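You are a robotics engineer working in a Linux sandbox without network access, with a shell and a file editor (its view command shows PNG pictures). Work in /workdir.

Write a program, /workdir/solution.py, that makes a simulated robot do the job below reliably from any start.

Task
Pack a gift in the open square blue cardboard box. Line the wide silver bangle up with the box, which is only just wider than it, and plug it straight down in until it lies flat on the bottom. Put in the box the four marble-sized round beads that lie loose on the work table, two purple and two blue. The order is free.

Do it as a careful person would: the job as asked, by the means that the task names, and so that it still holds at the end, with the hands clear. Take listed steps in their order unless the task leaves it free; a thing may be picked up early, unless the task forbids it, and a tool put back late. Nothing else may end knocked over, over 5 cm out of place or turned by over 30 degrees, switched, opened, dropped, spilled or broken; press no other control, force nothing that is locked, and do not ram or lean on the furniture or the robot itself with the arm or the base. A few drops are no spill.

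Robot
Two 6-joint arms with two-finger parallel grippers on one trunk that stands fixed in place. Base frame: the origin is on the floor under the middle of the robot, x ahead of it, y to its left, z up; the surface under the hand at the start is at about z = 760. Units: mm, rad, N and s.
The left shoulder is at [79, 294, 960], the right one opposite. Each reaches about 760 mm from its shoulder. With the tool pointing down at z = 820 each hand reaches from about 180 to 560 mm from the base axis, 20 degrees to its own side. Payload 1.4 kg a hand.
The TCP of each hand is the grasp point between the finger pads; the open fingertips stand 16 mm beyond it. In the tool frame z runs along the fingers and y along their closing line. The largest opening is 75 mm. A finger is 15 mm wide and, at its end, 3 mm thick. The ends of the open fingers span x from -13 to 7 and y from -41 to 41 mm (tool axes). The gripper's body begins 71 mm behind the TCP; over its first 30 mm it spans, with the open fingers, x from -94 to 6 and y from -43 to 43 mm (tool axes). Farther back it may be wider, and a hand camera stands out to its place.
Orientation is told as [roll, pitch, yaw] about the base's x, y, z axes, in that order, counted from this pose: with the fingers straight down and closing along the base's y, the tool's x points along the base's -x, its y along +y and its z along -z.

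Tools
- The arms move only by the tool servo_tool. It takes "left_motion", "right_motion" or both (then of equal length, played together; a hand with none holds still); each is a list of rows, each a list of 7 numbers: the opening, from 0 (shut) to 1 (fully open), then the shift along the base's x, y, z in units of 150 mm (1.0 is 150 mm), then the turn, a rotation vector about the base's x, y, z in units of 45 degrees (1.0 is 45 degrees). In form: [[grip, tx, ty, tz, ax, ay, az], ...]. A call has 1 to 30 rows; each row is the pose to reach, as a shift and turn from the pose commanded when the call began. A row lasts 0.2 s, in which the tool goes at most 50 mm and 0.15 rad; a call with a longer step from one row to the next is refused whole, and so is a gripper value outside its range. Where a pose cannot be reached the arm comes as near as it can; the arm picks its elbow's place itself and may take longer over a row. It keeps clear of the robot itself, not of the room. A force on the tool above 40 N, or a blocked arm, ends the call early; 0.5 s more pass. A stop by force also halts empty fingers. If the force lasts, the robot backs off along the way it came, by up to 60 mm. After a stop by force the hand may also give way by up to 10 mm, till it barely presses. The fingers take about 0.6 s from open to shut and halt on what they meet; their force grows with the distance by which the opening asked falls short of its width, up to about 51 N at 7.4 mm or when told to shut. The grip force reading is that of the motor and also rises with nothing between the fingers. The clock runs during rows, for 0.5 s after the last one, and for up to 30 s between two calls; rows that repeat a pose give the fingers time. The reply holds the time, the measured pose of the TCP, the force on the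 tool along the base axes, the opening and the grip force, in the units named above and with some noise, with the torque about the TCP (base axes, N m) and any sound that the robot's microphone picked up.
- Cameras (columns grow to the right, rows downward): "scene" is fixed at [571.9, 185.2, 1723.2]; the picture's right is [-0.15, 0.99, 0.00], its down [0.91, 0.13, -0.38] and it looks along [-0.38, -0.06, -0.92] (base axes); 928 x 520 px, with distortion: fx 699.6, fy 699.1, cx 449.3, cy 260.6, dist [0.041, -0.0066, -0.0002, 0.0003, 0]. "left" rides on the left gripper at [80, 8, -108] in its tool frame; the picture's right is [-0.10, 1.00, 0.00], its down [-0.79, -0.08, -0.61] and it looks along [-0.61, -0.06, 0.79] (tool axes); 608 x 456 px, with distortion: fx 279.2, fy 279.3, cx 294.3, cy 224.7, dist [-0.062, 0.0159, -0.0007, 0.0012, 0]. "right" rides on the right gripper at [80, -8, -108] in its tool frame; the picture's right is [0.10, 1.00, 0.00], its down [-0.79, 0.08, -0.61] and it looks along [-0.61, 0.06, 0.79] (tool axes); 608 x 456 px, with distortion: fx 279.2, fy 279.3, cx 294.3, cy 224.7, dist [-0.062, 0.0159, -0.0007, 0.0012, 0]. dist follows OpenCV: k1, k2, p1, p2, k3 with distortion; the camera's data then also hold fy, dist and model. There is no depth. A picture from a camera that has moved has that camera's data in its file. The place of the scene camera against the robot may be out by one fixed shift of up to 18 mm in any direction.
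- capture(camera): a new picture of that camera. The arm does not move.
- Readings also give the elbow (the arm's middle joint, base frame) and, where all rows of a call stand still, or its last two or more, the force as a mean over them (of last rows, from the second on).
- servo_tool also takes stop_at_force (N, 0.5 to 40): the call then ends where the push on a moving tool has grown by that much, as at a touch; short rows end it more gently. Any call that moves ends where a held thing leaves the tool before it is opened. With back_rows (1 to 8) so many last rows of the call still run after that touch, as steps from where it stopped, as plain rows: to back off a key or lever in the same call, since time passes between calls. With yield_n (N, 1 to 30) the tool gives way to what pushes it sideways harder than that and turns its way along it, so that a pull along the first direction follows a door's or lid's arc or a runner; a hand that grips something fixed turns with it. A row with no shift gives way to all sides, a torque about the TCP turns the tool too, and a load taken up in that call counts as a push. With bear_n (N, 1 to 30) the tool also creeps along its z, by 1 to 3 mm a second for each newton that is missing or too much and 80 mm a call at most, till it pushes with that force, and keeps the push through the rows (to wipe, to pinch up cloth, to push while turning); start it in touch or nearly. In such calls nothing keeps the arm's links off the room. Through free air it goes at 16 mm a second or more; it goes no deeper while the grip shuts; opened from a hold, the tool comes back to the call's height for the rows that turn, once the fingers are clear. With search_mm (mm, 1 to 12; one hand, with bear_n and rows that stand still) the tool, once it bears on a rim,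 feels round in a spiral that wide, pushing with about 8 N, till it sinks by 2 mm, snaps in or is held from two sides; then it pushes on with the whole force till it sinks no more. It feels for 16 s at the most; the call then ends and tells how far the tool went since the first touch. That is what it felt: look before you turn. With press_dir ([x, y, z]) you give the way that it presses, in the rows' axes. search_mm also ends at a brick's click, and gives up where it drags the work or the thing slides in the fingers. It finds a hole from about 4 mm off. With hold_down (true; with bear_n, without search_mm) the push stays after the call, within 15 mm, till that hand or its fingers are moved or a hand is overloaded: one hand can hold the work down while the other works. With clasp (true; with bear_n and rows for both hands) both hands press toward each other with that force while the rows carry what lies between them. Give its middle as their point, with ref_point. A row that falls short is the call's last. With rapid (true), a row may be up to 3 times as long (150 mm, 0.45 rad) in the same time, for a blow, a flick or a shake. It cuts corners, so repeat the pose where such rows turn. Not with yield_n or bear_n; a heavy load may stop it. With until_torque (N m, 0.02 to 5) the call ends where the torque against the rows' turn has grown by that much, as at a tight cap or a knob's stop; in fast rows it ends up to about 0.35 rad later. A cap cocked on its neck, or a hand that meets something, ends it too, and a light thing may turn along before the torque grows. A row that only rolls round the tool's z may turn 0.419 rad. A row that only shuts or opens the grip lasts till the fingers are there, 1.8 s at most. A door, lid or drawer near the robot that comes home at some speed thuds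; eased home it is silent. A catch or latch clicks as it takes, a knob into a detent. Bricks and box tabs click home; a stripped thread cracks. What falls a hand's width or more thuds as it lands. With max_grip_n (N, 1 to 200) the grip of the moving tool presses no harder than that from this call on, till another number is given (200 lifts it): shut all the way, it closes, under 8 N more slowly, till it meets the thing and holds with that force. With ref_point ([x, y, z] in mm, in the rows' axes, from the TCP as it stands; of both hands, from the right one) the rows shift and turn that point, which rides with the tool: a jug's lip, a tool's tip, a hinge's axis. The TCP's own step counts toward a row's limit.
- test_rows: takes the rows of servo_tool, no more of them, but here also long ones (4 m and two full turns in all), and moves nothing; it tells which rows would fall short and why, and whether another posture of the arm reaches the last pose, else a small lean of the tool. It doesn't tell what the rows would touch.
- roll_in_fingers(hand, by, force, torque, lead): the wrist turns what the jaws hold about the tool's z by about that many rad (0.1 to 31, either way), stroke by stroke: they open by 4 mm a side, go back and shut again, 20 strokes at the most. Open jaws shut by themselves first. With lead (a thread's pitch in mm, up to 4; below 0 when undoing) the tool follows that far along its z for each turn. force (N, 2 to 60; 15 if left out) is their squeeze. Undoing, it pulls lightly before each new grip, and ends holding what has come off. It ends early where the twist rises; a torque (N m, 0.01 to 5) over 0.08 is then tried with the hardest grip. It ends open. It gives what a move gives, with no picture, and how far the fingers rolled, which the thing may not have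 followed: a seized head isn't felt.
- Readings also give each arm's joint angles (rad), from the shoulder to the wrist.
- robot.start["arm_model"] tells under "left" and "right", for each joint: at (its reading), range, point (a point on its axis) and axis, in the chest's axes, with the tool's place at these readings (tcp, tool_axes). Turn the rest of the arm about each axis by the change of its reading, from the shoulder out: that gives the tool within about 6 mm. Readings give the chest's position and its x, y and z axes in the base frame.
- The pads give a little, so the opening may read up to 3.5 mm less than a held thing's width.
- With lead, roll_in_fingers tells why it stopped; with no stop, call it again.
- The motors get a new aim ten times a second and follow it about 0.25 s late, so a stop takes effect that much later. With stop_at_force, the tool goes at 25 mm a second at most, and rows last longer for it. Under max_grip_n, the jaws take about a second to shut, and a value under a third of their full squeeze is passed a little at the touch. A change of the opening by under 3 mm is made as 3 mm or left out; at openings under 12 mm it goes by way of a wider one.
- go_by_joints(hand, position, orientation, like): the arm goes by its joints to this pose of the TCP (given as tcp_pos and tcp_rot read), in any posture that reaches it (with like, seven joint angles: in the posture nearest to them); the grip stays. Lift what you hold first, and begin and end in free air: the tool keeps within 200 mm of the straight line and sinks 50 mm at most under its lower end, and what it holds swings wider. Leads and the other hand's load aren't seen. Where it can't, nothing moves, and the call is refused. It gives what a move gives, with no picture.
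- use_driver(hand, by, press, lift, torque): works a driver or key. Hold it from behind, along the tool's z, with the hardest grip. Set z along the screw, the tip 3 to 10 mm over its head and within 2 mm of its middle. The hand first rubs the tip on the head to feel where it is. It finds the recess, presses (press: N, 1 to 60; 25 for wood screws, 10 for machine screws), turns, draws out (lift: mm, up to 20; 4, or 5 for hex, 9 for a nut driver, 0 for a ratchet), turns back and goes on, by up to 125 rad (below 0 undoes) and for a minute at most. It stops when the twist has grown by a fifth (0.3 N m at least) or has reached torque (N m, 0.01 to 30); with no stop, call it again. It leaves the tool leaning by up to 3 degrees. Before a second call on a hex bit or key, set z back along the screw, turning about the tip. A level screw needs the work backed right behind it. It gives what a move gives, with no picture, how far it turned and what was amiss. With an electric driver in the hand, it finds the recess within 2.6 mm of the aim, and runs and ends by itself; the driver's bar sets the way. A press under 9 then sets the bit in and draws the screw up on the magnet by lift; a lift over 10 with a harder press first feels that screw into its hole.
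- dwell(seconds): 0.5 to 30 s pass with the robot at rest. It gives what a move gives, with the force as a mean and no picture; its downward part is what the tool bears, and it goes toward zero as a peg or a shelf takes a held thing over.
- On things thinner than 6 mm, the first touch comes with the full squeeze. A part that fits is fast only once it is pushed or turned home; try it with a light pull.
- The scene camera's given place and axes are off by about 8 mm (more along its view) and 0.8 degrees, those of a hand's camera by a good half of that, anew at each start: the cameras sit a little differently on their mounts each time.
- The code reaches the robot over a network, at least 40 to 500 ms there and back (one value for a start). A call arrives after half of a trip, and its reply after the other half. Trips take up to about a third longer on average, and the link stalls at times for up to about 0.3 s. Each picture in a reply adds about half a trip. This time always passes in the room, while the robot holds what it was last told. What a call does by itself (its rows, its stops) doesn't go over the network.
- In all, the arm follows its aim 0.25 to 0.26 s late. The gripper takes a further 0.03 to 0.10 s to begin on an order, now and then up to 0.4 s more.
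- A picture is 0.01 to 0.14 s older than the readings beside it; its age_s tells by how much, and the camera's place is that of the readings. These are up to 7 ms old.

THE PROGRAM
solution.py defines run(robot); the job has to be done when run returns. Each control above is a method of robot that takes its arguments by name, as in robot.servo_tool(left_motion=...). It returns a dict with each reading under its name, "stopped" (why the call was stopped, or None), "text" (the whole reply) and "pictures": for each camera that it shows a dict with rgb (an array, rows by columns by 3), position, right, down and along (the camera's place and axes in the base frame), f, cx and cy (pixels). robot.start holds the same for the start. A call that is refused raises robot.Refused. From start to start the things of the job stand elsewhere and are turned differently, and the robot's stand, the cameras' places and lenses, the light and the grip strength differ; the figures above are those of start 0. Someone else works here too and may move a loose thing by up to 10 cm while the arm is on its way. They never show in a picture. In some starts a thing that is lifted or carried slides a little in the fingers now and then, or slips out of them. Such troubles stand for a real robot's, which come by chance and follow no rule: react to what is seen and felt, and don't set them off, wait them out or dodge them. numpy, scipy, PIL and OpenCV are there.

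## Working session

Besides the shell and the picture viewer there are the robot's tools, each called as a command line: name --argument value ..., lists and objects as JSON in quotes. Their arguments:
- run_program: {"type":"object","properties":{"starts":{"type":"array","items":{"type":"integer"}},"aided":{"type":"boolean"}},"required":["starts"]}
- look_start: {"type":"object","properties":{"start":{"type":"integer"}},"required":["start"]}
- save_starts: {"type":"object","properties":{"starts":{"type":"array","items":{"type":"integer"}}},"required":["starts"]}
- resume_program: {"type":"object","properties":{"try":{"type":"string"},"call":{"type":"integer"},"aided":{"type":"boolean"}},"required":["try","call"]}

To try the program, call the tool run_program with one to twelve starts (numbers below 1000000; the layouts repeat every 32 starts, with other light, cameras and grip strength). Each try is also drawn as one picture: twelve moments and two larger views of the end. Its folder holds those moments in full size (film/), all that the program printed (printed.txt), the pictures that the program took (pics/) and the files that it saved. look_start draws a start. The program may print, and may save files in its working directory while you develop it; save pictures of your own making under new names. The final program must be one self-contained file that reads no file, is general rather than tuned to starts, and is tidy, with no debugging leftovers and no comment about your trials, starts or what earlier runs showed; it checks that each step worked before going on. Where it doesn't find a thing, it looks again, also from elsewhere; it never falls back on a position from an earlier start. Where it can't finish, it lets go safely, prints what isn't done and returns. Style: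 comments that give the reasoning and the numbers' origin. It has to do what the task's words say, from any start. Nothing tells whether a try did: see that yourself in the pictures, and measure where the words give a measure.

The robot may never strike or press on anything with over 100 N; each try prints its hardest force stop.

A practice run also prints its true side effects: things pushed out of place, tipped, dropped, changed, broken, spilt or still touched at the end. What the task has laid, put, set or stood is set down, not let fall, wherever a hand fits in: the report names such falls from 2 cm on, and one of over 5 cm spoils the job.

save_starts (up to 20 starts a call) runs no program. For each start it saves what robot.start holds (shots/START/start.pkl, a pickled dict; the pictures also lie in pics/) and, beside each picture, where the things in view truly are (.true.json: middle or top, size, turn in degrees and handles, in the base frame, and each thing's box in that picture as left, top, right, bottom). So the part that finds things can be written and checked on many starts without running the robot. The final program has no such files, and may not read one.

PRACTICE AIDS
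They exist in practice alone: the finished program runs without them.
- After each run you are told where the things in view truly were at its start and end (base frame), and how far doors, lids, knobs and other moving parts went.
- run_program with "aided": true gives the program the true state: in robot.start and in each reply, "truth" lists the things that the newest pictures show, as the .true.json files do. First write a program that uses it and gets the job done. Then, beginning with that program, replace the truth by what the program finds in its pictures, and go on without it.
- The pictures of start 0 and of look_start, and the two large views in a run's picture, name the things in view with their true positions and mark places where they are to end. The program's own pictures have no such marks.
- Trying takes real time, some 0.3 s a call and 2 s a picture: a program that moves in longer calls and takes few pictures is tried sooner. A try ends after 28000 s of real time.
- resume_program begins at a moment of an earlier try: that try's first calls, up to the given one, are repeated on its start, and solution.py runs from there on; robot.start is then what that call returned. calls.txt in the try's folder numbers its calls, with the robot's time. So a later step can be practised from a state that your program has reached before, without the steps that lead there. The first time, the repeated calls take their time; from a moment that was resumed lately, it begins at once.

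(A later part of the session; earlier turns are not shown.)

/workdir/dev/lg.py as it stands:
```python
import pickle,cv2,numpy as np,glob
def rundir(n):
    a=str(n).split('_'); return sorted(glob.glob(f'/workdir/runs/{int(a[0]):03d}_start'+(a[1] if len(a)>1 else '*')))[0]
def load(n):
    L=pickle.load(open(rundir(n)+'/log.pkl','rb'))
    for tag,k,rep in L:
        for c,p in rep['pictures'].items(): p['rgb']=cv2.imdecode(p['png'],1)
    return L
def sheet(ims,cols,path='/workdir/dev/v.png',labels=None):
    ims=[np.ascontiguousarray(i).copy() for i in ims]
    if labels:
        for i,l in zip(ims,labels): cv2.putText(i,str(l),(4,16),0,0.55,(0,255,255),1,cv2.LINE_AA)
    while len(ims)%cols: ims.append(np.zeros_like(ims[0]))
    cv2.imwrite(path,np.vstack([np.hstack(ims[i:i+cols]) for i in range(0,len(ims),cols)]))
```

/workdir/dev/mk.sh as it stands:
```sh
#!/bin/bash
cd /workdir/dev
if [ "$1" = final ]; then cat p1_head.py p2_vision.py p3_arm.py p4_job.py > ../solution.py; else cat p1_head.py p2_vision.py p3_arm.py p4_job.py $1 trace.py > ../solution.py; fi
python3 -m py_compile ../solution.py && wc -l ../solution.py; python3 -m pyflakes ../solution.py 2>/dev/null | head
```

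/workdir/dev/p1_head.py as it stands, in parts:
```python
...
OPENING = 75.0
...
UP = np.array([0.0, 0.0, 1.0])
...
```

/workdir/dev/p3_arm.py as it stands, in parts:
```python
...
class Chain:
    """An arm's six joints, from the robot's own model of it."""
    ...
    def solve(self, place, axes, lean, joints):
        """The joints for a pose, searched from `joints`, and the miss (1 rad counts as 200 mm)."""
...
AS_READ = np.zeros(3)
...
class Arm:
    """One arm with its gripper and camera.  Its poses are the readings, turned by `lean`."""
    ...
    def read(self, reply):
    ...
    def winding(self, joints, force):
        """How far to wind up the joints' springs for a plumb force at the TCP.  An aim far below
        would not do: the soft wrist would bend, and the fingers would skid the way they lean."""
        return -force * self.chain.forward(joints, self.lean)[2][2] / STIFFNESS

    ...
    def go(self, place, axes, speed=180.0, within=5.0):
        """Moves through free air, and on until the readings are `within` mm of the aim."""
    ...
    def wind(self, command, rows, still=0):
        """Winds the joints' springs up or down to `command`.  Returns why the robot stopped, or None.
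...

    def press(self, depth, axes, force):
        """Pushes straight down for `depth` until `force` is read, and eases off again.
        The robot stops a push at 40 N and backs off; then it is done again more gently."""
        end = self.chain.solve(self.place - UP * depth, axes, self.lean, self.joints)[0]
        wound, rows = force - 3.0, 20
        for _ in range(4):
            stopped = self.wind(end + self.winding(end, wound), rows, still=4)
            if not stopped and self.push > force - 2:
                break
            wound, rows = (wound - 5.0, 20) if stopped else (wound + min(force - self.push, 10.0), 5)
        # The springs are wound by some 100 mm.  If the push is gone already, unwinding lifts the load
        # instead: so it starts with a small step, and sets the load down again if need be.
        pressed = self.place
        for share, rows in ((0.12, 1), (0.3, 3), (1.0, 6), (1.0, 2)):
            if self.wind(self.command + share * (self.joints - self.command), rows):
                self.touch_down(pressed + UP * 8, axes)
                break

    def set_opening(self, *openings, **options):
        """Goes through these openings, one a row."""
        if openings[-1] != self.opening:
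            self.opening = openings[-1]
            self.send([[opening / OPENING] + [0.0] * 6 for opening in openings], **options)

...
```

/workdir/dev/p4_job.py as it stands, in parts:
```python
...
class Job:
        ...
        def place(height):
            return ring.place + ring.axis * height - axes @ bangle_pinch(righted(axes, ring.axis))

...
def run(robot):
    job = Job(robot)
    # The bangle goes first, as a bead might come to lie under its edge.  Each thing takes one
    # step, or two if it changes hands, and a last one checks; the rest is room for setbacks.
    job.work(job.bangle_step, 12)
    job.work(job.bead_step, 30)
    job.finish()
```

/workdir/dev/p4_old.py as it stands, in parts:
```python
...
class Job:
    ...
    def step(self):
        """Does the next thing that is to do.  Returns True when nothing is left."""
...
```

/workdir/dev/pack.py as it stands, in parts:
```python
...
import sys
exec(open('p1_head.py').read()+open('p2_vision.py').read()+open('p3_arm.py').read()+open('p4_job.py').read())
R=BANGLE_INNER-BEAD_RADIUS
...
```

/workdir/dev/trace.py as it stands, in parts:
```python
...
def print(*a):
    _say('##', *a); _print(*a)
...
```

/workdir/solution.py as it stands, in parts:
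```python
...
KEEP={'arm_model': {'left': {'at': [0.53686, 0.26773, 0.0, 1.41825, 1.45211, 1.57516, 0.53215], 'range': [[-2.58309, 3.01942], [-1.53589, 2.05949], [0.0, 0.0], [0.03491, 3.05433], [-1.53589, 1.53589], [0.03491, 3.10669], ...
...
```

```bash
cd /workdir; sed -n 295,440p dev/p4_job.py; cat dev/trace.py
```

```text
        arm.set_opening(*(load.width + step for step in steps))
        self.rise(arm, HOVER + BEAD_RADIUS)

    def put_down(self, spot, axes):
        """Sets the load down on the bare table."""
        spot = np.r_[spot[:2], self.arm.table]
        self.carry(spot, CARRY, axes)
        self.carry(spot, 12.0, axes, 60.0)
        self.arm.touch_down(self.over(spot, 0.0, axes), axes)
        self.let_go()

    def put_aside(self, axes):
        """Puts the load where either arm can take it anew."""
        self.put_down(*self.free_spot(axes))
        self.scene = None

    # ---- the bangle

    def see_bangle(self, near, within, least_score):
        ring = find_bangle(self.arm.look(), least_score, near, within)
        if ring is None:
            raise Setback("the bangle isn't where it was seen")
        return ring.place

    def bangle_on_table(self, near):
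        """Once the table has been touched its height is known, so one picture places the bangle."""
        start = np.r_[near[:2], self.arm.table + BANGLE_HEIGHT]
        starts = [(start + step * level(self.arm.axes[:, 0]), UP) for step in (0, -4, 4)]
        ring = best_rim(self.arm.look(), starts, 0.7 * DEG, (6.0, 6.0, 0.3))
        if ring is None:
            raise Setback("the bangle isn't round the fingers")
        return ring.place

    def spread(self):
        """Grips the bangle from inside, which leaves the gripping faces 44 to 52 mm apart."""
        self.arm.set_opening(OPENING, max_grip_n=200.0)
        if not 40 < self.arm.width < 58:
            self.arm.set_opening(INSIDE_OPENING)
            raise Setback("the fingers didn't catch the bangle")

    def take_bangle(self, axes):
        """Takes it from inside: the box leaves no room for fingers outside it, and a grip on one
        wall alone would push it in askew.  Returns False if it has been moved meanwhile."""
        arm, pinch = self.arm, bangle_pinch(axes)
        arm.set_opening(OPENING)
        arm.go(self.bangle + UP * HOVER - axes @ pinch, axes)
        before, self.bangle = self.bangle, self.see_bangle(self.bangle, MOVED_AT_MOST, 0.3)
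        if gap(before, self.bangle) > 30:
            return False
        arm.table = self.bangle[2] - BANGLE_HEIGHT
        arm.go(self.bangle + UP * 25 - axes @ pinch, axes, 60.0)
        top = self.see_bangle(self.bangle, 25.0, 0.25)
        arm.set_opening(INSIDE_OPENING)
        arm.move(top - axes @ pinch, axes, 60.0)
        arm.table = arm.touch_down(top - UP * (BANGLE_HEIGHT - GRIP_DEPTH) - axes @ pinch, axes)
        top = self.bangle_on_table(top)
        # Tips that rub on the table while they spread would drag the hand aside.
        for _ in range(3):
            arm.go(top - axes @ pinch, axes, 30.0, np.inf)
            top = self.bangle_on_table(top)
            if np.abs((top - arm.point(pinch)) @ arm.axes).max() < 2.5:
                break
        self.spread()
        top = self.bangle_on_table(top - arm.axes[:, 1] * ((top - arm.place) @ arm.axes[:, 1]))
        self.load = Load("bangle", arm.axes.T @ (top - arm.place), arm.axes.T @ UP, arm.width)
        self.origin, self.bangle = (top, axes), None
        self.carry(top, CARRY - BANGLE_HEIGHT, axes, 60.0)
        return True

    def look_past_bangle(self):
        """A picture in which the held bangle is marked as covering what lies behind it."""
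        view, axis = self.arm.look(), self.arm.axes @ self.load.axis
        bottom = circle(self.load_place(), axis, BANGLE_RIM, 24)
        top = bottom + axis * BANGLE_HEIGHT
        for i in range(24):
            view.cover(np.array([top[i], top[i - 1], bottom[i], bottom[i - 1]]), 5)
        return view

    def from_mouth(self):
        """Where the middle of the load's underside is from that of the box's mouth."""
        return self.load_place() - self.box.place - UP * BOX_HEIGHT

    def corner(self, axes):
        """The level way to a corner of the box, and tool axes that dip the bangle toward it.
        A way across the arm is best: mainly its first joint moves then, so the height holds.
        Each try shifts the box by about 15 mm, so a second one goes back the other way."""
        outward = level(self.box.place - self.arm.chain.pivots[0])
        ways = level(BOX_CORNERS[:4] @ self.box.axes.T)
        for way in sorted(ways, key=lambda way: abs(way @ outward + 0.01) + 0.1 * way @ self.shoved):
            dipped = turn(np.cross(UP, way) * DIP) @ axes
            if self.arm.can_reach(self.over(self.box.place, BOX_HEIGHT + 10, dipped), dipped):
                return way, dipped
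        raise Setback("the arm can't dip the bangle into the box")

    def dip(self, way, axes):
        """Lowers the bangle's leading edge into the box, 4 mm short of the corner's walls.  Its
        middle stays 2 mm over the mouth, so it doesn't stick yet."""
        aim, height, lag = -4.0 * way, 20, 0
        for _ in range(8):
            speed, within = (100.0, 5.0) if height == 20 else (40.0, np.inf)
            self.carry(self.box.place + aim, BOX_HEIGHT + height - lag, axes, speed, within)
            if height == 2 or self.from_mouth()[2] < 8:
                self.load = self.load._replace(in_mouth=True)
            if not self.see_box(self.look_past_bangle(), lifted_by=8.0):
                raise Setback("the box isn't seen on the table under the bangle")
            offset = self.from_mouth()
            miss = gap(offset, aim)
            if miss < 3.5 and -1 < offset[2] < 3.5:
                return
            # Friction may hold the arm up by the same 2 mm time after time.
            lag = min(lag + 1, 2) if height == 2 and offset[2] >= 3.5 else 0
            height = 20 if miss > 10 else 12 if miss > 3 or offset[2] > 16 else 2
        raise Setback("the bangle can't be lined up with the box")

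    def shove(self, way, axes):
        """Leans the dipped edge against both walls of the corner, so that the light box slides a
        few mm into line.  Returns False if the edge rode over the walls instead."""
        for _ in range(2):
            before = self.box.place
            self.arm.move(self.over(before + 8.0 * way, BOX_HEIGHT + 2, axes), axes, 20.0)
            self.check_hold()
            # The box may be tipped now, so it must not serve as a level.
            box = fit_box(self.look_past_bangle(), before + 4.0 * way, self.box.axes, 1.5 * DEG, 3.0, 0.5)
            if box is None:
                break
            self.box = box
            offset = self.from_mouth()
            if offset @ way > 4.5:
                return False
            if (box.place - before) @ way > 2 and abs(offset @ np.cross(UP, way)) < 2.5:
                break
        return True

    def level_off(self, way, dipped, axes):
        """Levels the bangle in the box's mouth, where the fit holds it about 3 mm down.  The arm
        strays by 5 mm on such a turn, so all the while it bears down and leans into the corner."""
        start, swing = self.load_place(), turn_vector(axes @ dipped.T)
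        end = np.r_[start[:2], self.box.place[2] + BOX_HEIGHT - 4] + 10.0 * way
        course = []
        for row in range(1, 23):
            leaning, levelled = min(row / 7, 1.0), np.clip((row - 7) / 13, 0.0, 1.0)
            now = turn(swing * levelled) @ dipped
            course.append((self.over(start + leaning * (end - start), 0.0, now), now, 8.0 * leaning))
        self.arm.steer(course)

    def plug_bangle(self, axes):


# ---- dev tracing
import pickle as _pk, time as _tm
np.set_printoptions(precision=1, suppress=True, linewidth=200)
_LOG = []
_OUT = []
def _say(*a):
    _OUT.append(' '.join(str(x) for x in a))
_print = print
def print(*a):
    _say('##', *a); _print(*a)
class _Robot:
    def __init__(s, r):
        s._r = r; s.start = r.start; s.Refused = r.Refused; s.n = 0; s.last = r.start; s.truth = None
        _LOG.append(('start', _pack(r.start)))
    def __getattr__(s, name):
        def call(**k):
            rep = getattr(s._r, name)(**k); s.n += 1
            if name != 'test_rows': _LOG.append((name, s.n, {a: b for a, b in k.items()}, _pack(rep)))
            if name == 'servo_tool': s.last = rep
            if name == 'test_rows': _say(f'[{s.n}] test', rep['text'][:150])
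            if name == 'capture':
                _say(f'[{s.n}] capture', k['camera']); rep['pictures'][k['camera']]['n'] = s.n; s.truth = rep.get('truth')
            return rep
        return call
def _pack(rep):
    rep = dict(rep)
    rep['pictures'] = {c: {k: v for k, v in p.items() if k != 'rgb'} for c, p in rep.get('pictures', {}).items()}
    return rep
_VIEWS = []
_vinit = View.__init__
def _view_init(s, picture, *a, **k):
    _vinit(s, picture, *a, **k); s.n = picture.get('n', 0); s.pic = {k: v for k, v in picture.items() if k != 'rgb'}; s.found = []; s.info = {}
    _VIEWS.append(s)
    for v in _VIEWS[:-6]:
        if v.size[0] < 700: v.image = v.light = v.tint = None
View.__init__ = _view_init
def _wrap(name):
    f = globals()[name]
    def g(view, *a, **k):
        t = _tm.process_time(); _wrap.depth += 1
        try: r = f(view, *a, **k)
        finally: _wrap.depth -= 1
        if _wrap.depth == 0:
            for x in (r if isinstance(r, list) else [r]):
                if x is not None: view.found.append(('Bead', (x, x, 1)) if isinstance(x, np.ndarray) else (type(x).__name__, tuple(x)))
            def d(x):
                if x is None: return 'None'
                if isinstance(x, Box): return f'Box {x.place} yaw {np.degrees(np.arctan2(x.axes[1,0],x.axes[0,0]))%90:.1f} lean {x.axes[:2,2]/DEG} {x.seen:.2f}'
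                if isinstance(x, Ring): return f'Ring {x.place} lean {x.axis[:2]/DEG} {x.seen:.2f}'
                return f'Bead {x}'
            _say(f'     {name}', ' | '.join(d(x) for x in (r if isinstance(r, list) else [r])), f'({_tm.process_time()-t:.1f}s)')
        return r
    globals()[name] = g
_wrap.depth = 0
for _n in ('fit_box', 'find_box', 'fit_rim', 'best_rim', 'find_bangle', 'find_beads', 'find_packed', 'find_bangle_at_box'): _wrap(_n)
_aview = Arm.view
def _arm_view(s):
    v = _aview(s); v.info = dict(side=s.side, place=s.place, axes=s.axes, width=s.width, mount=s.mount, lean=s.lean, joints=s.joints); return v
Arm.view = _arm_view
_move, _open = Arm.move, Arm.set_opening
def _arm_move(s, place, axes, speed, **k):
    d = place - s.place; r = _move(s, place, axes, speed, **k); L = s.robot.last
    _say(f'[{s.robot.n}] t={L["t"]:.0f} {s.side[0]} to', place, 'rpy', Rotation.from_matrix(axes @ TOOL_DOWN).as_euler('xyz') / DEG, 'd', d, 'err', s.place - place, turn_vector(s.axes @ axes.T) / DEG, 'F', L[s.side + '_force'], 'w', s.width, (r or '')[:200], L.get('sound', ''))
    return r
def _arm_open(s, *openings, **k):
    opening = openings[-1]
    if opening == s.opening: return
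    p = s.place; _open(s, *openings, **k); L = s.robot.last
    _say(f'[{s.robot.n}] t={L["t"]:.0f} {s.side[0]} opening {opening:.0f} -> {s.width} force', L[s.side + '_grasp_force'], 'moved', s.place - p, 'F', L[s.side + '_force'], L['stopped'] or '', L.get('sound', ''))
Arm.move, Arm.set_opening = _arm_move, _arm_open
_follow = Arm.follow
def _arm_follow(s, commands, **k):
    import sys
    p, A = s.place, s.axes; r = _follow(s, commands, **k); L = s.robot.last
    if sys._getframe(1).f_code.co_name == 'wind' or sys._getframe(2).f_code.co_name == 'level_off':
        nw = s.winding(s.joints, 1.0)
        _say(f'[{s.robot.n}] t={L["t"]:.0f} {s.side[0]} press believed {(s.command - s.joints) @ nw / (nw @ nw):.1f} moved', s.place - p, 'turned', turn_vector(s.axes @ A.T) / DEG, 'F', L[s.side + '_force'], L[s.side + '_ft_torque'], 'w', s.width, (r or '')[:200], L.get('sound', ''))
    return r
Arm.follow = _arm_follow
_run = run
def run(robot):
    try: _run(_Robot(robot))
    except Exception:
        import traceback; _say(traceback.format_exc()); _print(traceback.format_exc()[-600:])
    finally:
        open('trace.txt', 'w').write('\n'.join(_OUT) + '\n')
        _pk.dump(dict(log=_LOG, views=[dict(n=v.n, pic=v.pic, place=v.place, axes=v.axes, table=v.table, found=v.found, info=v.info, covered=cv2.imencode('.png', v.covered)[1]) for v in _VIEWS if v.found or v.info or v.size[0] > 700]), open('trace.pkl', 'wb'))
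```

```bash
cd /workdir; ls runs | tail -12; cat runs/054_start22/printed.txt; sed -n 30,50p runs/046_start22/calls.txt | cut -c1-250; cd dev; python3 tt.py 47_22 30 46
```

```text
046_start21
046_start22
046_start23
047_start19
047_start22
048_start22
049_start22
050_start22
051_start22
052_start22
053_start22
054_start22
[([360.0, -31.0, 773.0], 0), ([360.0, -31.0, 773.0], 0)]
[359.9 -29.7 790. ] -0.2 None 51.6 [([362.0, -31.0, 774.0], 1), ([362.0, -31.0, 774.0], 0)]
the push was given up
[360.  -30.2 791.9] 3.1 None 51.6 [([363.0, -32.0, 776.0], 3), ([363.0, -32.0, 776.0], 3)]
[360.  -30.7 790.2] 10.2 None 51.6 [([363.0, -32.0, 775.0], 3), ([364.0, -32.0, 773.0], 0)]
[359.9 -30.9 790.9] 1.5 None 51.6 [([363.0, -32.0, 775.0], 4), ([364.0, -32.0, 773.0], 0)]
opened [([363.0, -32.0, 775.0], 3), ([364.0, -32.0, 773.0], 0)]
[361.1 -32.8 822.5] -3.2 None 35.6 [([363.0, -32.0, 775.0], 3), ([364.0, -32.0, 773.0], 0)]
30 53.5 s servo_tool
31 53.9 s capture
32 55.7 s servo_tool
33 56.1 s capture
34 58.0 s servo_tool
35 58.4 s capture
36 60.8 s servo_tool
37 61.2 s capture
38 66.9 s servo_tool
39 72.6 s servo_tool
40 75.4 s servo_tool
41 78.4 s servo_tool
42 80.0 s servo_tool
43 81.3 s servo_tool
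44 82.8 s servo_tool
45 84.5 s servo_tool
46 90.2 s servo_tool
47 90.7 s capture
48 95.4 s servo_tool
49 95.8 s capture
50 97.6 s servo_tool
[30] t=53 l to [361 -43.2 821.1] rpy [-11.6 -18.4 -45.7] err [1.4 0.6 0.3] F [-0.3, -0.3, -3.3] w 51.0
[31] left TRUE ban(364,-51,806/14) box(362,-47,773/0) | Box [363.9 -45.9 760.2] yaw 34.7 lean [-0.4 -0.1] 0.97
[32] t=56 l to [362.6 -41.4 811.2] rpy [-11.6 -18.4 -45.7] err [-0.7 0.9 0.3] F [0.2, -0.8, 0.1] w 51.1
[33] left TRUE ban(363,-49,797/15) box(362,-47,773/0) | Box [363.2 -45.3 759.6] yaw 34.6 lean [0.2 -0.1] 0.99
[34] t=58 l to [364.7 -29.1 810.5] rpy [-11.6 -18.4 -45.7] err [-0.8 -1.8 0] F [3.9, -3.8, -2.6] w 51.1
[35] left TRUE ban(365,-39,796/14) box(365,-43,773/0) | Box [366 -42.2 760.2] yaw 35.1 lean [-0.2 0.4] 0.97
[36] t=64 l press moved [-2.2 -0.2 -12.5] turned [12.6 -1.2 -0.7] F [-2.3, 3.1, 2.6] [-0.11, -0.01, -0.07] w 51.1
[37] t=70 l press moved [-3.8 1.4 -13.1] turned [1.1 -0.3 -0] F [2.5, -2.7, 24.6] [0.53, 0.17, -0.07] w 51.2
[38] t=73 l press moved [-1.4 1.5 -5.1] turned [0.4 0.2 -0.1] F [0.8, -0.3, 29.4] [0.01, -0.12, -0.04] w 51.2
[39] t=75 l press moved [0.2 0.5 -0.4] turned [-0 -0 0.1] F [2.7, -2.3, 32.6] [0.05, -0.15, -0.04] w 51.2
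[40] t=78 l press moved [4.1 -5 10.1] turned [-1.1 -0.9 -0.1] F [-1.8, 3.8, 1.1] [0.05, -0.08, 0.03] w 51.3
[41] t=79 l press moved [-0.1 -0.5 0.5] turned [-0.2 0 -0] F [-2.4, 1.9, -1.4] [-0.04, -0.03, -0.02] w 51.3
[42] t=81 l opening 35 -> 35.3 force 0.1 moved [1 -1 1.6] F [-1.2, 0.8, -0.9]
[43] t=82 l to [361.7 -34.1 822.7] rpy [-0.8 -10.8 -49.2] err [3.3 -3.6 5.1] F [4.9, -4.3, -2.1] w 35.3
[44] t=84 l to [361.7 -34.1 822.7] rpy [-0.8 -10.8 -49.2] err [0.3 -1.4 0.4] F [3.7, -2.9, 0.2] w 35.3
[45] t=85 l opening 75 -> 75.0 force 0.1 moved [-0 -0.1 0] F [3.4, -2.6, -0.5]
[46] t=87 l to [366 -42.2 850.2] rpy [0 -10 -48.2] err [1.4 -0.4 4.1] F [-2.3, 3.5, 0.1] w 75.0
```

```bash
cd /workdir; for i in 048 049 050 051 052 053; do echo "== $i"; cut -c1-260 runs/${i}_start22/printed.txt | head -20; done; ls runs/046_start22 runs/048_start22
```

```text
== 048
t: 75.4
left_tcp_pos: [358.3, -27.5, 780.6]
left_tcp_rot: [-0.032, -0.141, -0.852]
left_force: [3.2, -2.8, 30.6]
left_mean force: [2.51, -2.84, 29.86]
left_ft_torque: [0.06, -0.1, 0.01]
left_width: 52.3
left_grasp_force: 0.0
left_joint angles: [0.82, 0.88, 0.0, 1.356, 0.768, 1.534, -0.031]
left_elbow: [211.9, 137.2, 1127.9]
left joints allow a turn about the tool's z of: [2.094, -2.094]
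[('silver bangle', [360.0, -31.0, 773.0], 0), ('gift box', [360.0, -31.0, 773.0], 0)]
== 049
t: 78.4
left_tcp_pos: [398.4, -71.6, 849.6]
left_tcp_rot: [-0.037, -0.346, -0.848]
left_force: [-4.0, 5.9, -3.3]
left_ft_torque: [-0.05, -0.04, -0.09]
left_width: 51.6
left_grasp_force: 0.1
left_joint angles: [0.819, 0.831, 0.0, 1.168, 0.798, 1.524, -0.028]
left_elbow: [206.9, 143.1, 1138.0]
left joints allow a turn about the tool's z of: [2.094, -2.094]
[('silver bangle', [402.0, -76.0, 834.0], 11), ('gift box', [402.0, -76.0, 834.0], 11)]
== 050
t: 82.8
left_tcp_pos: [443.3, -122.0, 937.7]
left_tcp_rot: [-0.037, -0.599, -0.85]
left_force: [-4.6, 5.8, -1.9]
left_mean force: [-1.79, 2.21, -0.86]
left_ft_torque: [0.03, -0.07, 0.01]
left_width: 74.6
left_grasp_force: 0.0
left_joint angles: [0.82, 0.864, 0.0, 0.829, 0.85, 1.518, -0.024]
left_elbow: [210.9, 139.2, 1130.9]
left joints allow a turn about the tool's z of: [2.094, -2.094]
[('silver bangle', [447.0, -129.0, 773.0], 1), ('gift box', [448.0, -130.0, 773.0], 0)]
== 051
start 75.4 [358.3, -27.5, 780.6] [-0.032, -0.141, -0.852] [3.2, -2.8, 30.6] [0.82, 0.88, 0.0, 1.356, 0.768, 1.534, -0.031] None []
every row is in reach
dwell 77.7 [358.1, -29.1, 789.5] [-0.051, -0.147, -0.841] [0.0, 1.3, 1.6] [0.817, 0.862, 0.0, 1.351, 0.784, 1.517, -0.024] None []
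zero 83.9 [358.2, -29.1, 789.5] [-0.051, -0.147, -0.841] [0.1, 1.3, 2.8] [0.817, 0.862, 0.0, 1.351, 0.784, 1.517, -0.024] None []
up 85.2 [358.4, -28.9, 789.8] [-0.051, -0.148, -0.841] [2.7, -1.3, 0.5] [0.817, 0.86, 0.0, 1.351, 0.782, 1.517, -0.024] None []
up 86.5 [360.1, -30.1, 791.4] [-0.042, -0.157, -0.843] [1.0, -0.4, -2.7] [0.819, 0.857, 0.0, 1.351, 0.778, 1.525, -0.024] None []
up 87.9 [365.3, -35.1, 802.8] [-0.039, -0.187, -0.843] [0.6, 0.7, -3.5] [0.819, 0.838, 0.0, 1.337, 0.78, 1.527, -0.024] None []
== 052
start 75.4 [356.4, -27.6, 779.7] [2.7, -2.1, 32.9] [0.822, 0.871, 0.0, 1.374, 0.752, 1.531, -0.03] None []
dwell 76.8 [356.4, -27.6, 779.7] [2.1, -2.4, 33.5] [0.822, 0.871, 0.0, 1.374, 0.752, 1.531, -0.03] None []
dwell 78.3 [356.4, -27.6, 779.7] [2.0, -2.5, 32.5] [0.822, 0.871, 0.0, 1.374, 0.752, 1.531, -0.03] None []
dwell 79.7 [356.4, -27.6, 779.7] [2.3, -1.5, 32.3] [0.822, 0.871, 0.0, 1.374, 0.752, 1.531, -0.03] None []
dwell 85.7 [356.4, -27.6, 779.7] [0.9, -2.4, 32.5] [0.822, 0.871, 0.0, 1.374, 0.752, 1.531, -0.03] None []
dwell 91.6 [356.4, -27.6, 779.7] [2.5, -1.9, 32.4] [0.822, 0.871, 0.0, 1.374, 0.752, 1.531, -0.03] None []
== 053
[359.9 -30.8 790.4] -1.3 None
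the push was given up
[359.4 -30.3 791.4] 5.6 None
[359.7 -30.1 789.9] 10.3 None
[359.4 -30.4 790.7] 2.9 None
[359.4 -28.8 817.1] -2.5 None
[361.3 -30.9 824.7] -1.8 None
runs/046_start22:
calls.txt
film
film.png
pics
printed.txt
solution.py

runs/048_start22:
calls.txt
film
film.png
pics
printed.txt
solution.py
```

```bash
cd /workdir/dev; cp p3_arm.py p3_v12.py; python3 - <<'EOF'
s=open('p3_arm.py').read()
a=s.index('    def press(self, depth, axes, force):')
b=s.index('    def set_opening(self')
new='''    def ease_off(self):
        """Unwinds the springs, which a push winds by some 100 mm.  If the push is gone already, that
        would lift the load instead: so it begins with a mere reading and a small step."""
        for share, rows in ((0.0, 2), (0.1, 1), (0.3, 3), (1.0, 6), (1.0, 2)):
            if self.wind(self.command + share * (self.joints - self.command), rows):
                return False
        return True

    def press(self, depth, axes, force):
        """Pushes straight down for `depth` until `force` is read, and eases off again.  The robot
        ends a push of 40 N by itself, which may jolt the load; then it is done again more gently."""
        end = self.chain.solve(self.place - UP * depth, axes, self.lean, self.joints)[0]
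        wound = force - 3.0
        for _ in range(4):
            stopped = self.wind(end + self.winding(end, wound), 20, still=4)
            for _ in range(3):
                if not stopped and self.push < force - 2:
                    wound += min(force - self.push, 10.0)
                    stopped = self.wind(end + self.winding(end, wound), 5, still=4)
            if not stopped and self.ease_off():
                return
            force, wound = force - 4.0, wound - 6.0

'''
open('p3_arm.py','w').write(s[:a]+new+s[b:])
EOF
cd /workdir; python3 - <<'EOF'
old=open('solution.py').read()
keep=old[old.index('KEEP={'):old.index('def run(robot):\n    a=Arm.__new__')]
src=''.join(open('dev/'+f).read() for f in ('p1_head.py','p2_vision.py','p3_arm.py','p4_job.py'))
src+='\n'+keep+'''def run(robot):
    a=Arm.__new__(Arm); a.robot,a.side,a.chain,a.lean,a.opening,a.margin=robot,"left",Chain(KEEP,"left"),AS_READ,OPENING,20.
    a.read(robot.start); a.command=a.joints+a.winding(a.joints,33.); a.aim=a.joints
    f=a.follow
    def g(c):
        r=f(c); nw=a.winding(a.joints,1.); print(a.place.round(1),a.push,round((a.command-a.joints)@nw/(nw@nw),1),r,a.width,see()); return r
    def see():
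        return [(t["centre"],t.get("tilt")) for t in robot.capture(camera="left")["truth"] if "gift" in t["name"] or "bangle" in t["name"]]
    a.follow=g
    axes=a.axes; z=a.place[2]
    if not a.ease_off():
        print("again"); a.press(a.place[2]-z+9,axes,28.)
    a.set_opening(a.width-16); print('opened',see()); a.go(a.place+UP*35,a.axes,80.,6.)
'''
open('solution.py','w').write(src)
EOF
python3 -m py_compile solution.py
```

```text
(no output)
```

resume_program --try "046_start22" --call 40 --aided true

```text
start 22: the program ran to its end; ended at 107 s after 20 calls; force stops 0; side effects: none; picture: runs/055_start22/film.png
truly, at the start (base frame, mm): silver bangle middle [335.0, 168.0, 769.0], turned -97.0 degrees; gift box middle [362.0, -47.0, 773.0], turned -53.0 degrees; large amethyst bead middle [463.0, -214.0, 768.0], turned 2.0 degrees; large amethyst bead middle [461.0, 306.0, 768.0], turned -135.0 degrees; large lapis bead middle [411.0, -294.0, 768.0], turned 63.0 degrees; large lapis bead middle [395.0, -146.0, 768.0], turned -31.0 degrees; round-nose pliers handle middle [589.0, -265.0, 764.0], turned to -0.0 degrees (shut 17.0, open 0.0); round pendant blank middle [566.0, -82.0, 761.0], turned -90.0 degrees; round-nose pliers middle [613.0, -292.0, 764.0], turned 28.0 degrees; chain-nose pliers middle [580.0, 97.0, 764.0], turned -90.0 degrees; peacock pendant middle [588.0, -2.0, 766.0], turned -90.0 degrees; chain-nose pliers handle middle [616.0, 105.0, 764.0], turned to -0.0 degrees (shut 17.0, open 0.0); stone bead link middle [639.0, -68.0, 764.0], turned 174.0 degrees; wire-wrapped silk bead middle [633.0, 34.0, 765.0], turned -128.0 degrees; flat-nose pliers middle [607.0, 323.0, 764.0], turned -18.0 degrees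; wire-wrapped silk bead middle [663.0, -79.0, 765.0], turned -39.0 degrees
truly, at the end (base frame, mm): silver bangle middle [360.0, -32.0, 773.0], turned -118.0 degrees; gift box middle [361.0, -32.0, 773.0], turned -50.0 degrees; large amethyst bead middle [463.0, -214.0, 768.0], turned 2.0 degrees; large amethyst bead middle [461.0, 306.0, 768.0], turned -135.0 degrees; large lapis bead middle [411.0, -294.0, 768.0], turned 63.0 degrees; large lapis bead middle [395.0, -146.0, 768.0], turned -31.0 degrees; round pendant blank middle [566.0, -82.0, 761.0], turned -90.0 degrees; peacock pendant middle [588.0, -2.0, 766.0], turned -90.0 degrees; stone bead link middle [609.0, -18.0, 764.0], turned -90.0 degrees; stone bead link middle [609.0, 13.0, 764.0], turned 90.0 degrees; chain-nose pliers middle [580.0, 97.0, 764.0], turned -90.0 degrees; wire-wrapped silk bead middle [626.0, -43.0, 765.0], turned -91.0 degrees; wire-wrapped silk bead middle [633.0, 34.0, 765.0], turned -128.0 degrees; stone bead link middle [639.0, -68.0, 764.0], turned 174.0 degrees; chain-nose pliers handle middle [616.0, 105.0, 764.0], turned to -0.0 degrees (shut 17.0, open 0.0); lobster clasp middle [659.0, -6.0, 762.0], turned -32.0 degrees
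truly, parts that move: round-nose pliers handle turns from 17 (shut) to 0 (open) degrees: -0 at the start, -0 to -0 on the way, -0 at the end; chain-nose pliers handle turns from 17 (shut) to 0 (open) degrees: -0 at the start, -0 to -0 on the way, -0 at the end
[358.2 -29.1 789.5] 1.6 36.4 None 51.6 [([360.0, -31.0, 773.0], 0), ([361.0, -31.0, 773.0], 0)]
again
[354.3 -26.  780.3] 29.7 29.2 None 51.6 [([360.0, -31.0, 773.0], 0), ([360.0, -31.0, 773.0], 0)]
[354.3 -26.1 780.3] 30.5 29.2 None 51.6 [([360.0, -31.0, 773.0], 0), ([361.0, -32.0, 773.0], 0)]
[356.2 -28.5 784.7] 28.2 27.7 None 51.6 [([360.0, -32.0, 773.0], 0), ([361.0, -32.0, 773.0], 0)]
[357.5 -29.6 786.7] 21.5 19.9 None 51.6 [([360.0, -32.0, 773.0], 0), ([361.0, -32.0, 773.0], 0)]
[358.5 -30.2 789.5] 2.2 1.0 None 51.6 [([360.0, -32.0, 773.0], 0), ([361.0, -32.0, 773.0], 0)]
[358.6 -30.  789.2] 1.8 -0.1 None 51.6 [([360.0, -32.0, 773.0], 0), ([361.0, -32.0, 773.0], 0)]
opened [([360.0, -32.0, 773.0], 0), ([361.0, -32.0, 773.0], 0)]
[356.5 -25.7 814.3] -2.5 -5.4 None 35.6 [([360.0, -32.0, 773.0], 0), ([361.0, -32.0, 773.0], 0)]
[358.4 -30.2 822. ] -2.1 -2.2 None 35.6 [([360.0, -32.0, 773.0], 0), ([361.0, -32.0, 773.0], 0)]
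```

```bash
cd /workdir; python3 - <<'EOF'
s=open('solution.py').read()
s=s.replace('''    if not a.ease_off():
        print("again")''','''    if a.wind(a.command + 0.12 * (a.joints - a.command), 1):
        print("again")''')
open('solution.py','w').write(s)
EOF
python3 -m py_compile solution.py
```

```text
(no output)
```

resume_program --try "046_start22" --call 40 --aided true

```text
start 22: the program ran to its end; ended at 102 s after 20 calls; force stops 0; side effects: none; picture: runs/056_start22/film.png
truly, at the start (base frame, mm): silver bangle middle [335.0, 168.0, 769.0], turned -97.0 degrees; gift box middle [362.0, -47.0, 773.0], turned -53.0 degrees; large amethyst bead middle [463.0, -214.0, 768.0], turned 2.0 degrees; large amethyst bead middle [461.0, 306.0, 768.0], turned -135.0 degrees; large lapis bead middle [411.0, -294.0, 768.0], turned 63.0 degrees; large lapis bead middle [395.0, -146.0, 768.0], turned -31.0 degrees; round-nose pliers handle middle [589.0, -265.0, 764.0], turned to -0.0 degrees (shut 17.0, open 0.0); round pendant blank middle [566.0, -82.0, 761.0], turned -90.0 degrees; round-nose pliers middle [613.0, -292.0, 764.0], turned 28.0 degrees; chain-nose pliers middle [580.0, 97.0, 764.0], turned -90.0 degrees; peacock pendant middle [588.0, -2.0, 766.0], turned -90.0 degrees; chain-nose pliers handle middle [616.0, 105.0, 764.0], turned to -0.0 degrees (shut 17.0, open 0.0); stone bead link middle [639.0, -68.0, 764.0], turned 174.0 degrees; wire-wrapped silk bead middle [633.0, 34.0, 765.0], turned -128.0 degrees; flat-nose pliers middle [607.0, 323.0, 764.0], turned -18.0 degrees; wire-wrapped silk bead middle [663.0, -79.0, 765.0], turned -39.0 degrees
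truly, at the end (base frame, mm): silver bangle middle [363.0, -33.0, 773.0], turned -118.0 degrees; gift box middle [363.0, -33.0, 773.0], turned -50.0 degrees; large amethyst bead middle [463.0, -214.0, 768.0], turned 2.0 degrees; large amethyst bead middle [461.0, 306.0, 768.0], turned -135.0 degrees; large lapis bead middle [411.0, -294.0, 768.0], turned 63.0 degrees; large lapis bead middle [395.0, -146.0, 768.0], turned -31.0 degrees; round pendant blank middle [566.0, -82.0, 761.0], turned -90.0 degrees; peacock pendant middle [588.0, -2.0, 766.0], turned -90.0 degrees; stone bead link middle [609.0, -18.0, 764.0], turned -90.0 degrees; stone bead link middle [609.0, 13.0, 764.0], turned 90.0 degrees; chain-nose pliers middle [580.0, 97.0, 764.0], turned -90.0 degrees; wire-wrapped silk bead middle [626.0, -43.0, 765.0], turned -91.0 degrees; stone bead link middle [639.0, -68.0, 764.0], turned 174.0 degrees; wire-wrapped silk bead middle [633.0, 34.0, 765.0], turned -128.0 degrees; chain-nose pliers handle middle [616.0, 105.0, 764.0], turned to -0.0 degrees (shut 17.0, open 0.0); lobster clasp middle [659.0, -6.0, 762.0], turned -32.0 degrees
truly, parts that move: round-nose pliers handle turns from 17 (shut) to 0 (open) degrees: -0 at the start, -0 to -0 on the way, -0 at the end; chain-nose pliers handle turns from 17 (shut) to 0 (open) degrees: -0 at the start, -0 to -0 on the way, -0 at the end
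[359.4 -29.9 790.2] -1.4 32.8 None 51.6 [([362.0, -32.0, 773.0], 1), ([362.0, -32.0, 773.0], 0)]
again
[356.5 -27.5 780.3] 29.3 29.2 None 51.6 [([362.0, -33.0, 773.0], 0), ([363.0, -33.0, 773.0], 0)]
[356.6 -27.7 780.2] 30.0 29.1 None 51.6 [([362.0, -33.0, 773.0], 0), ([363.0, -33.0, 773.0], 0)]
[357.9 -29.2 784.4] 29.2 27.6 None 51.6 [([363.0, -33.0, 773.0], 0), ([363.0, -33.0, 773.0], 0)]
[359.6 -31.  786.6] 21.1 19.9 None 51.6 [([363.0, -33.0, 773.0], 0), ([363.0, -33.0, 773.0], 0)]
[360.6 -31.6 789.4] 2.0 0.9 None 51.6 [([363.0, -33.0, 773.0], 0), ([363.0, -33.0, 773.0], 0)]
[360.8 -31.7 789.6] 3.0 0.1 None 51.6 [([363.0, -33.0, 773.0], 0), ([363.0, -33.0, 773.0], 0)]
opened [([363.0, -33.0, 773.0], 0), ([363.0, -33.0, 773.0], 0)]
[361.5 -30.6 815.7] -2.1 -5.0 None 35.6 [([363.0, -33.0, 773.0], 0), ([363.0, -33.0, 773.0], 0)]
[362.6 -32.  821. ] -2.1 -2.9 None 35.6 [([363.0, -33.0, 773.0], 0), ([363.0, -33.0, 773.0], 0)]
```

```bash
cd /workdir; dev/mk.sh
```

```text
1732 ../solution.py
```

run_program --starts '[102,138,22,74,78,168]'

```text
start 102: the program ran to its end; ended at 226 s after 155 calls; force stops 0; side effects: none; picture: runs/057_start102/film.png
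truly, at the start (base frame, mm): silver bangle middle [572.0, 180.0, 769.0], turned 54.0 degrees; gift box middle [489.0, 11.0, 773.0], turned -121.0 degrees; large amethyst bead middle [529.0, -111.0, 768.0], turned -75.0 degrees; large amethyst bead middle [464.0, 362.0, 768.0], turned -29.0 degrees; large lapis bead middle [562.0, -248.0, 768.0], turned -148.0 degrees; large lapis bead middle [399.0, -128.0, 768.0], turned 121.0 degrees
truly, at the end (base frame, mm): silver bangle middle [482.0, 7.0, 773.0], turned 35.0 degrees; gift box middle [482.0, 6.0, 773.0], turned -120.0 degrees; large amethyst bead middle [495.0, 12.0, 772.0], turned -86.0 degrees; large amethyst bead middle [494.0, -14.0, 772.0], turned 160.0 degrees; large lapis bead middle [476.0, 13.0, 772.0], turned -111.0 degrees; large lapis bead middle [465.0, 1.0, 772.0], turned 106.0 degrees
truly, parts that move: chain-nose pliers handle turns from 17 (shut) to 0 (open) degrees: -0 at the start, -0 to -0 on the way, -0 at the end; flat-nose pliers handle turns from 17 (shut) to 0 (open) degrees: -0 at the start, -0 to -0 on the way, -0 at the end; round-nose pliers handle turns from 17 (shut) to 0 (open) degrees: -0 at the start, -0 to -0 on the way, -0 at the end; kitchen scale tare button slides from 0 (shut) to 2 (open) mm: -0 at the start, -0 to -0 on the way, -0 at the end

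start 138: the program ran to its end; ended at 278 s after 165 calls; force stops 0; side effects: none; picture: runs/057_start138/film.png
truly, at the start (base frame, mm): silver bangle middle [485.0, 145.0, 769.0], turned -47.0 degrees; gift box middle [500.0, 28.0, 773.0], turned 152.0 degrees; large amethyst bead middle [433.0, -110.0, 768.0], turned -116.0 degrees; large amethyst bead middle [492.0, 352.0, 768.0], turned -118.0 degrees; large lapis bead middle [350.0, -167.0, 768.0], turned -164.0 degrees; large lapis bead middle [315.0, -61.0, 768.0], turned 92.0 degrees; round pendant blank middle [616.0, -82.0, 761.0], turned -90.0 degrees; peacock pendant middle [638.0, -3.0, 766.0], turned -90.0 degrees; round-nose pliers handle middle [639.0, -265.0, 764.0], turned to -0.0 degrees (shut 17.0, open 0.0); stone bead link middle [659.0, -18.0, 764.0], turned -90.0 degrees; chain-nose pliers middle [630.0, 97.0, 764.0], turned -90.0 degrees; wire-wrapped silk bead middle [676.0, -44.0, 765.0], turned -91.0 degrees; howlite bead middle [610.0, -355.0, 764.0], turned 4.0 degrees; round-nose pliers middle [663.0, -292.0, 764.0], turned 28.0 degrees
truly, at the end (base frame, mm): silver bangle middle [490.0, 37.0, 773.0], turned -48.0 degrees; gift box middle [489.0, 37.0, 773.0], turned 161.0 degrees; large amethyst bead middle [491.0, 45.0, 772.0], turned -132.0 degrees; large amethyst bead middle [486.0, 19.0, 772.0], turned -155.0 degrees; large lapis bead middle [509.0, 45.0, 772.0], turned -140.0 degrees; large lapis bead middle [474.0, 42.0, 772.0], turned 123.0 degrees; leather polishing block middle [620.0, -530.0, 772.0], turned -20.0 degrees; howlite bead middle [610.0, -355.0, 764.0], turned 4.0 degrees
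truly, parts that move: round-nose pliers handle turns from 17 (shut) to 0 (open) degrees: -0 at the start, -0 to -0 on the way, -0 at the end; chain-nose pliers handle turns from 17 (shut) to 0 (open) degrees: -0 at the start, -0 to -0 on the way, -0 at the end; flat-nose pliers handle turns from 17 (shut) to 0 (open) degrees: -0 at the start, -0 to -0 on the way, -0 at the end

start 22: the program ran to its end; ended at 270 s after 153 calls; force stops 0; side effects: none; picture: runs/057_start22/film.png
truly, at the start (base frame, mm): silver bangle middle [335.0, 168.0, 769.0], turned -97.0 degrees; gift box middle [362.0, -47.0, 773.0], turned -53.0 degrees; large amethyst bead middle [463.0, -214.0, 768.0], turned 2.0 degrees; large amethyst bead middle [461.0, 306.0, 768.0], turned -135.0 degrees; large lapis bead middle [411.0, -294.0, 768.0], turned 63.0 degrees; large lapis bead middle [395.0, -146.0, 768.0], turned -31.0 degrees; round-nose pliers handle middle [589.0, -265.0, 764.0], turned to -0.0 degrees (shut 17.0, open 0.0); round pendant blank middle [566.0, -82.0, 761.0], turned -90.0 degrees; round-nose pliers middle [613.0, -292.0, 764.0], turned 28.0 degrees; chain-nose pliers middle [580.0, 97.0, 764.0], turned -90.0 degrees; peacock pendant middle [588.0, -2.0, 766.0], turned -90.0 degrees; chain-nose pliers handle middle [616.0, 105.0, 764.0], turned to -0.0 degrees (shut 17.0, open 0.0); stone bead link middle [639.0, -68.0, 764.0], turned 174.0 degrees; wire-wrapped silk bead middle [633.0, 34.0, 765.0], turned -128.0 degrees; flat-nose pliers middle [607.0, 323.0, 764.0], turned -18.0 degrees; wire-wrapped silk bead middle [663.0, -79.0, 765.0], turned -39.0 degrees
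truly, at the end (base frame, mm): silver bangle middle [404.0, 5.0, 773.0], turned -121.0 degrees; gift box middle [404.0, 5.0, 773.0], turned -54.0 degrees; large amethyst bead middle [393.0, 10.0, 772.0], turned 81.0 degrees; large amethyst bead middle [419.0, 21.0, 772.0], turned -93.0 degrees; large lapis bead middle [396.0, -10.0, 772.0], turned 85.0 degrees; large lapis bead middle [417.0, 0.0, 772.0], turned -61.0 degrees; steel bench block middle [590.0, 520.0, 769.0], turned -84.0 degrees; turquoise bead middle [575.0, 405.0, 764.0], turned -43.0 degrees; howlite bead middle [560.0, -355.0, 764.0], turned 4.0 degrees; flat-nose pliers middle [607.0, 323.0, 764.0], turned -18.0 degrees; flat-nose pliers handle middle [610.0, 358.0, 764.0], turned to -0.0 degrees (shut 17.0, open 0.0); round-nose pliers middle [613.0, -292.0, 764.0], turned 28.0 degrees
truly, parts that move: round-nose pliers handle turns from 17 (shut) to 0 (open) degrees: -0 at the start, -0 to -0 on the way, -0 at the end; chain-nose pliers handle turns from 17 (shut) to 0 (open) degrees: -0 at the start, -0 to -0 on the way, -0 at the end; flat-nose pliers handle turns from 17 (shut) to 0 (open) degrees: -0 at the start, -0 to -0 on the way, -0 at the end; kitchen scale tare button slides from 0 (shut) to 2 (open) mm: -0 at the start, -0 to -0 on the way, -0 at the end

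start 74: the program ran to its end; ended at 279 s after 163 calls; force stops 0; side effects: none; picture: runs/057_start74/film.png
truly, at the start (base frame, mm): silver bangle middle [485.0, 145.0, 769.0], turned -47.0 degrees; gift box middle [500.0, 28.0, 773.0], turned 152.0 degrees; large amethyst bead middle [433.0, -110.0, 768.0], turned -116.0 degrees; large amethyst bead middle [492.0, 352.0, 768.0], turned -118.0 degrees; large lapis bead middle [350.0, -167.0, 768.0], turned -164.0 degrees; large lapis bead middle [315.0, -61.0, 768.0], turned 92.0 degrees; round pendant blank middle [616.0, -82.0, 761.0], turned -90.0 degrees; peacock pendant middle [638.0, -3.0, 766.0], turned -90.0 degrees; chain-nose pliers middle [630.0, 97.0, 764.0], turned -90.0 degrees; round-nose pliers handle middle [639.0, -265.0, 764.0], turned to -0.0 degrees (shut 17.0, open 0.0); stone bead link middle [659.0, -18.0, 764.0], turned -90.0 degrees; wire-wrapped silk bead middle [676.0, -44.0, 765.0], turned -91.0 degrees; stone bead link middle [659.0, 13.0, 764.0], turned 90.0 degrees; round-nose pliers middle [663.0, -292.0, 764.0], turned 28.0 degrees; chain-nose pliers handle middle [666.0, 105.0, 764.0], turned to -0.0 degrees (shut 17.0, open 0.0)
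truly, at the end (base frame, mm): silver bangle middle [492.0, 41.0, 773.0], turned -75.0 degrees; gift box middle [492.0, 41.0, 773.0], turned 135.0 degrees; large amethyst bead middle [514.0, 49.0, 772.0], turned -159.0 degrees; large amethyst bead middle [504.0, 62.0, 772.0], turned 61.0 degrees; large lapis bead middle [484.0, 33.0, 772.0], turned 159.0 degrees; large lapis bead middle [513.0, 32.0, 772.0], turned 113.0 degrees; leather polishing block middle [620.0, -530.0, 772.0], turned -20.0 degrees; copper disc middle [615.0, 585.0, 761.0], turned -90.0 degrees; turquoise bead middle [625.0, 405.0, 764.0], turned -43.0 degrees; steel bench block middle [640.0, 520.0, 769.0], turned -84.0 degrees; howlite bead middle [610.0, -355.0, 764.0], turned 4.0 degrees
truly, parts that move: round-nose pliers handle turns from 17 (shut) to 0 (open) degrees: -0 at the start, -0 to -0 on the way, -0 at the end; chain-nose pliers handle turns from 17 (shut) to 0 (open) degrees: -0 at the start, -0 to -0 on the way, -0 at the end; flat-nose pliers handle turns from 17 (shut) to 0 (open) degrees: -0 at the start, -0 to -0 on the way, -0 at the end

start 78: the program ran to its end; ended at 288 s after 207 calls; force stops 0; side effects: none; picture: runs/057_start78/film.png
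truly, at the start (base frame, mm): silver bangle middle [501.0, 225.0, 769.0], turned 94.0 degrees; gift box middle [472.0, 121.0, 773.0], turned -11.0 degrees; large amethyst bead middle [444.0, -247.0, 768.0], turned -77.0 degrees; large amethyst bead middle [499.0, 291.0, 768.0], turned -176.0 degrees; large lapis bead middle [398.0, -339.0, 768.0], turned 27.0 degrees; large lapis bead middle [463.0, -69.0, 768.0], turned -82.0 degrees; round pendant blank middle [616.0, -32.0, 761.0], turned -90.0 degrees; round-nose pliers handle middle [639.0, -215.0, 764.0], turned to -0.0 degrees (shut 17.0, open 0.0); howlite bead middle [610.0, -305.0, 764.0], turned 4.0 degrees; round-nose pliers middle [663.0, -242.0, 764.0], turned 28.0 degrees
truly, at the end (base frame, mm): silver bangle middle [455.0, 114.0, 773.0], turned 80.0 degrees; gift box middle [455.0, 114.0, 773.0], turned -11.0 degrees; large amethyst bead middle [452.0, 105.0, 772.0], turned -12.0 degrees; large amethyst bead middle [431.0, 114.0, 772.0], turned 99.0 degrees; large lapis bead middle [462.0, 128.0, 772.0], turned -113.0 degrees; large lapis bead middle [468.0, 95.0, 772.0], turned 98.0 degrees; leather polishing block middle [620.0, -480.0, 772.0], turned -20.0 degrees
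truly, parts that move: round-nose pliers handle turns from 17 (shut) to 0 (open) degrees: -0 at the start, -0 to -0 on the way, -0 at the end; chain-nose pliers handle turns from 17 (shut) to 0 (open) degrees: -0 at the start, -0 to -0 on the way, -0 at the end; flat-nose pliers handle turns from 17 (shut) to 0 (open) degrees: -0 at the start, -0 to -0 on the way, -0 at the end; kitchen scale tare button slides from 0 (shut) to 2 (open) mm: -0 at the start, -0 to -0 on the way, -0 at the end

start 168: the program ran to its end; ended at 240 s after 178 calls; force stops 0; side effects: none; picture: runs/057_start168/film.png
truly, at the start (base frame, mm): silver bangle middle [294.0, 197.0, 769.0], turned -124.0 degrees; gift box middle [453.0, 53.0, 773.0], turned 113.0 degrees; large amethyst bead middle [305.0, -223.0, 768.0], turned 53.0 degrees; large amethyst bead middle [284.0, 292.0, 768.0], turned -114.0 degrees; large lapis bead middle [456.0, -183.0, 768.0], turned -1.0 degrees; large lapis bead middle [285.0, -118.0, 768.0], turned -112.0 degrees; chain-nose pliers middle [580.0, 147.0, 764.0], turned -90.0 degrees; round pendant blank middle [566.0, -32.0, 761.0], turned -90.0 degrees; peacock pendant middle [588.0, 47.0, 766.0], turned -90.0 degrees; round-nose pliers handle middle [589.0, -215.0, 764.0], turned to -0.0 degrees (shut 17.0, open 0.0); chain-nose pliers handle middle [616.0, 155.0, 764.0], turned to -0.0 degrees (shut 17.0, open 0.0); stone bead link middle [609.0, 63.0, 764.0], turned 90.0 degrees; round-nose pliers middle [613.0, -242.0, 764.0], turned 28.0 degrees; stone bead link middle [609.0, 32.0, 764.0], turned -90.0 degrees; wire-wrapped silk bead middle [633.0, 84.0, 765.0], turned -128.0 degrees; wire-wrapped silk bead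 middle [626.0, 6.0, 765.0], turned -91.0 degrees
truly, at the end (base frame, mm): silver bangle middle [459.0, 75.0, 773.0], turned -128.0 degrees; gift box middle [459.0, 75.0, 773.0], turned 118.0 degrees; large amethyst bead middle [461.0, 89.0, 772.0], turned 90.0 degrees; large amethyst bead middle [447.0, 55.0, 772.0], turned 127.0 degrees; large lapis bead middle [482.0, 74.0, 772.0], turned 120.0 degrees; large lapis bead middle [468.0, 54.0, 772.0], turned -31.0 degrees; leather polishing block middle [570.0, -480.0, 772.0], turned -20.0 degrees; howlite bead middle [560.0, -305.0, 764.0], turned 4.0 degrees; measuring jug middle [620.0, -680.0, 832.0], turned 155.0 degrees; finger ring middle [660.0, -555.0, 762.0], turned -90.0 degrees
truly, parts that move: round-nose pliers handle turns from 17 (shut) to 0 (open) degrees: -0 at the start, -0 to -0 on the way, -0 at the end; chain-nose pliers handle turns from 17 (shut) to 0 (open) degrees: -0 at the start, -0 to -0 on the way, -0 at the end; flat-nose pliers handle turns from 17 (shut) to 0 (open) degrees: -0 at the start, -0 to -0 on the way, -0 at the end
```

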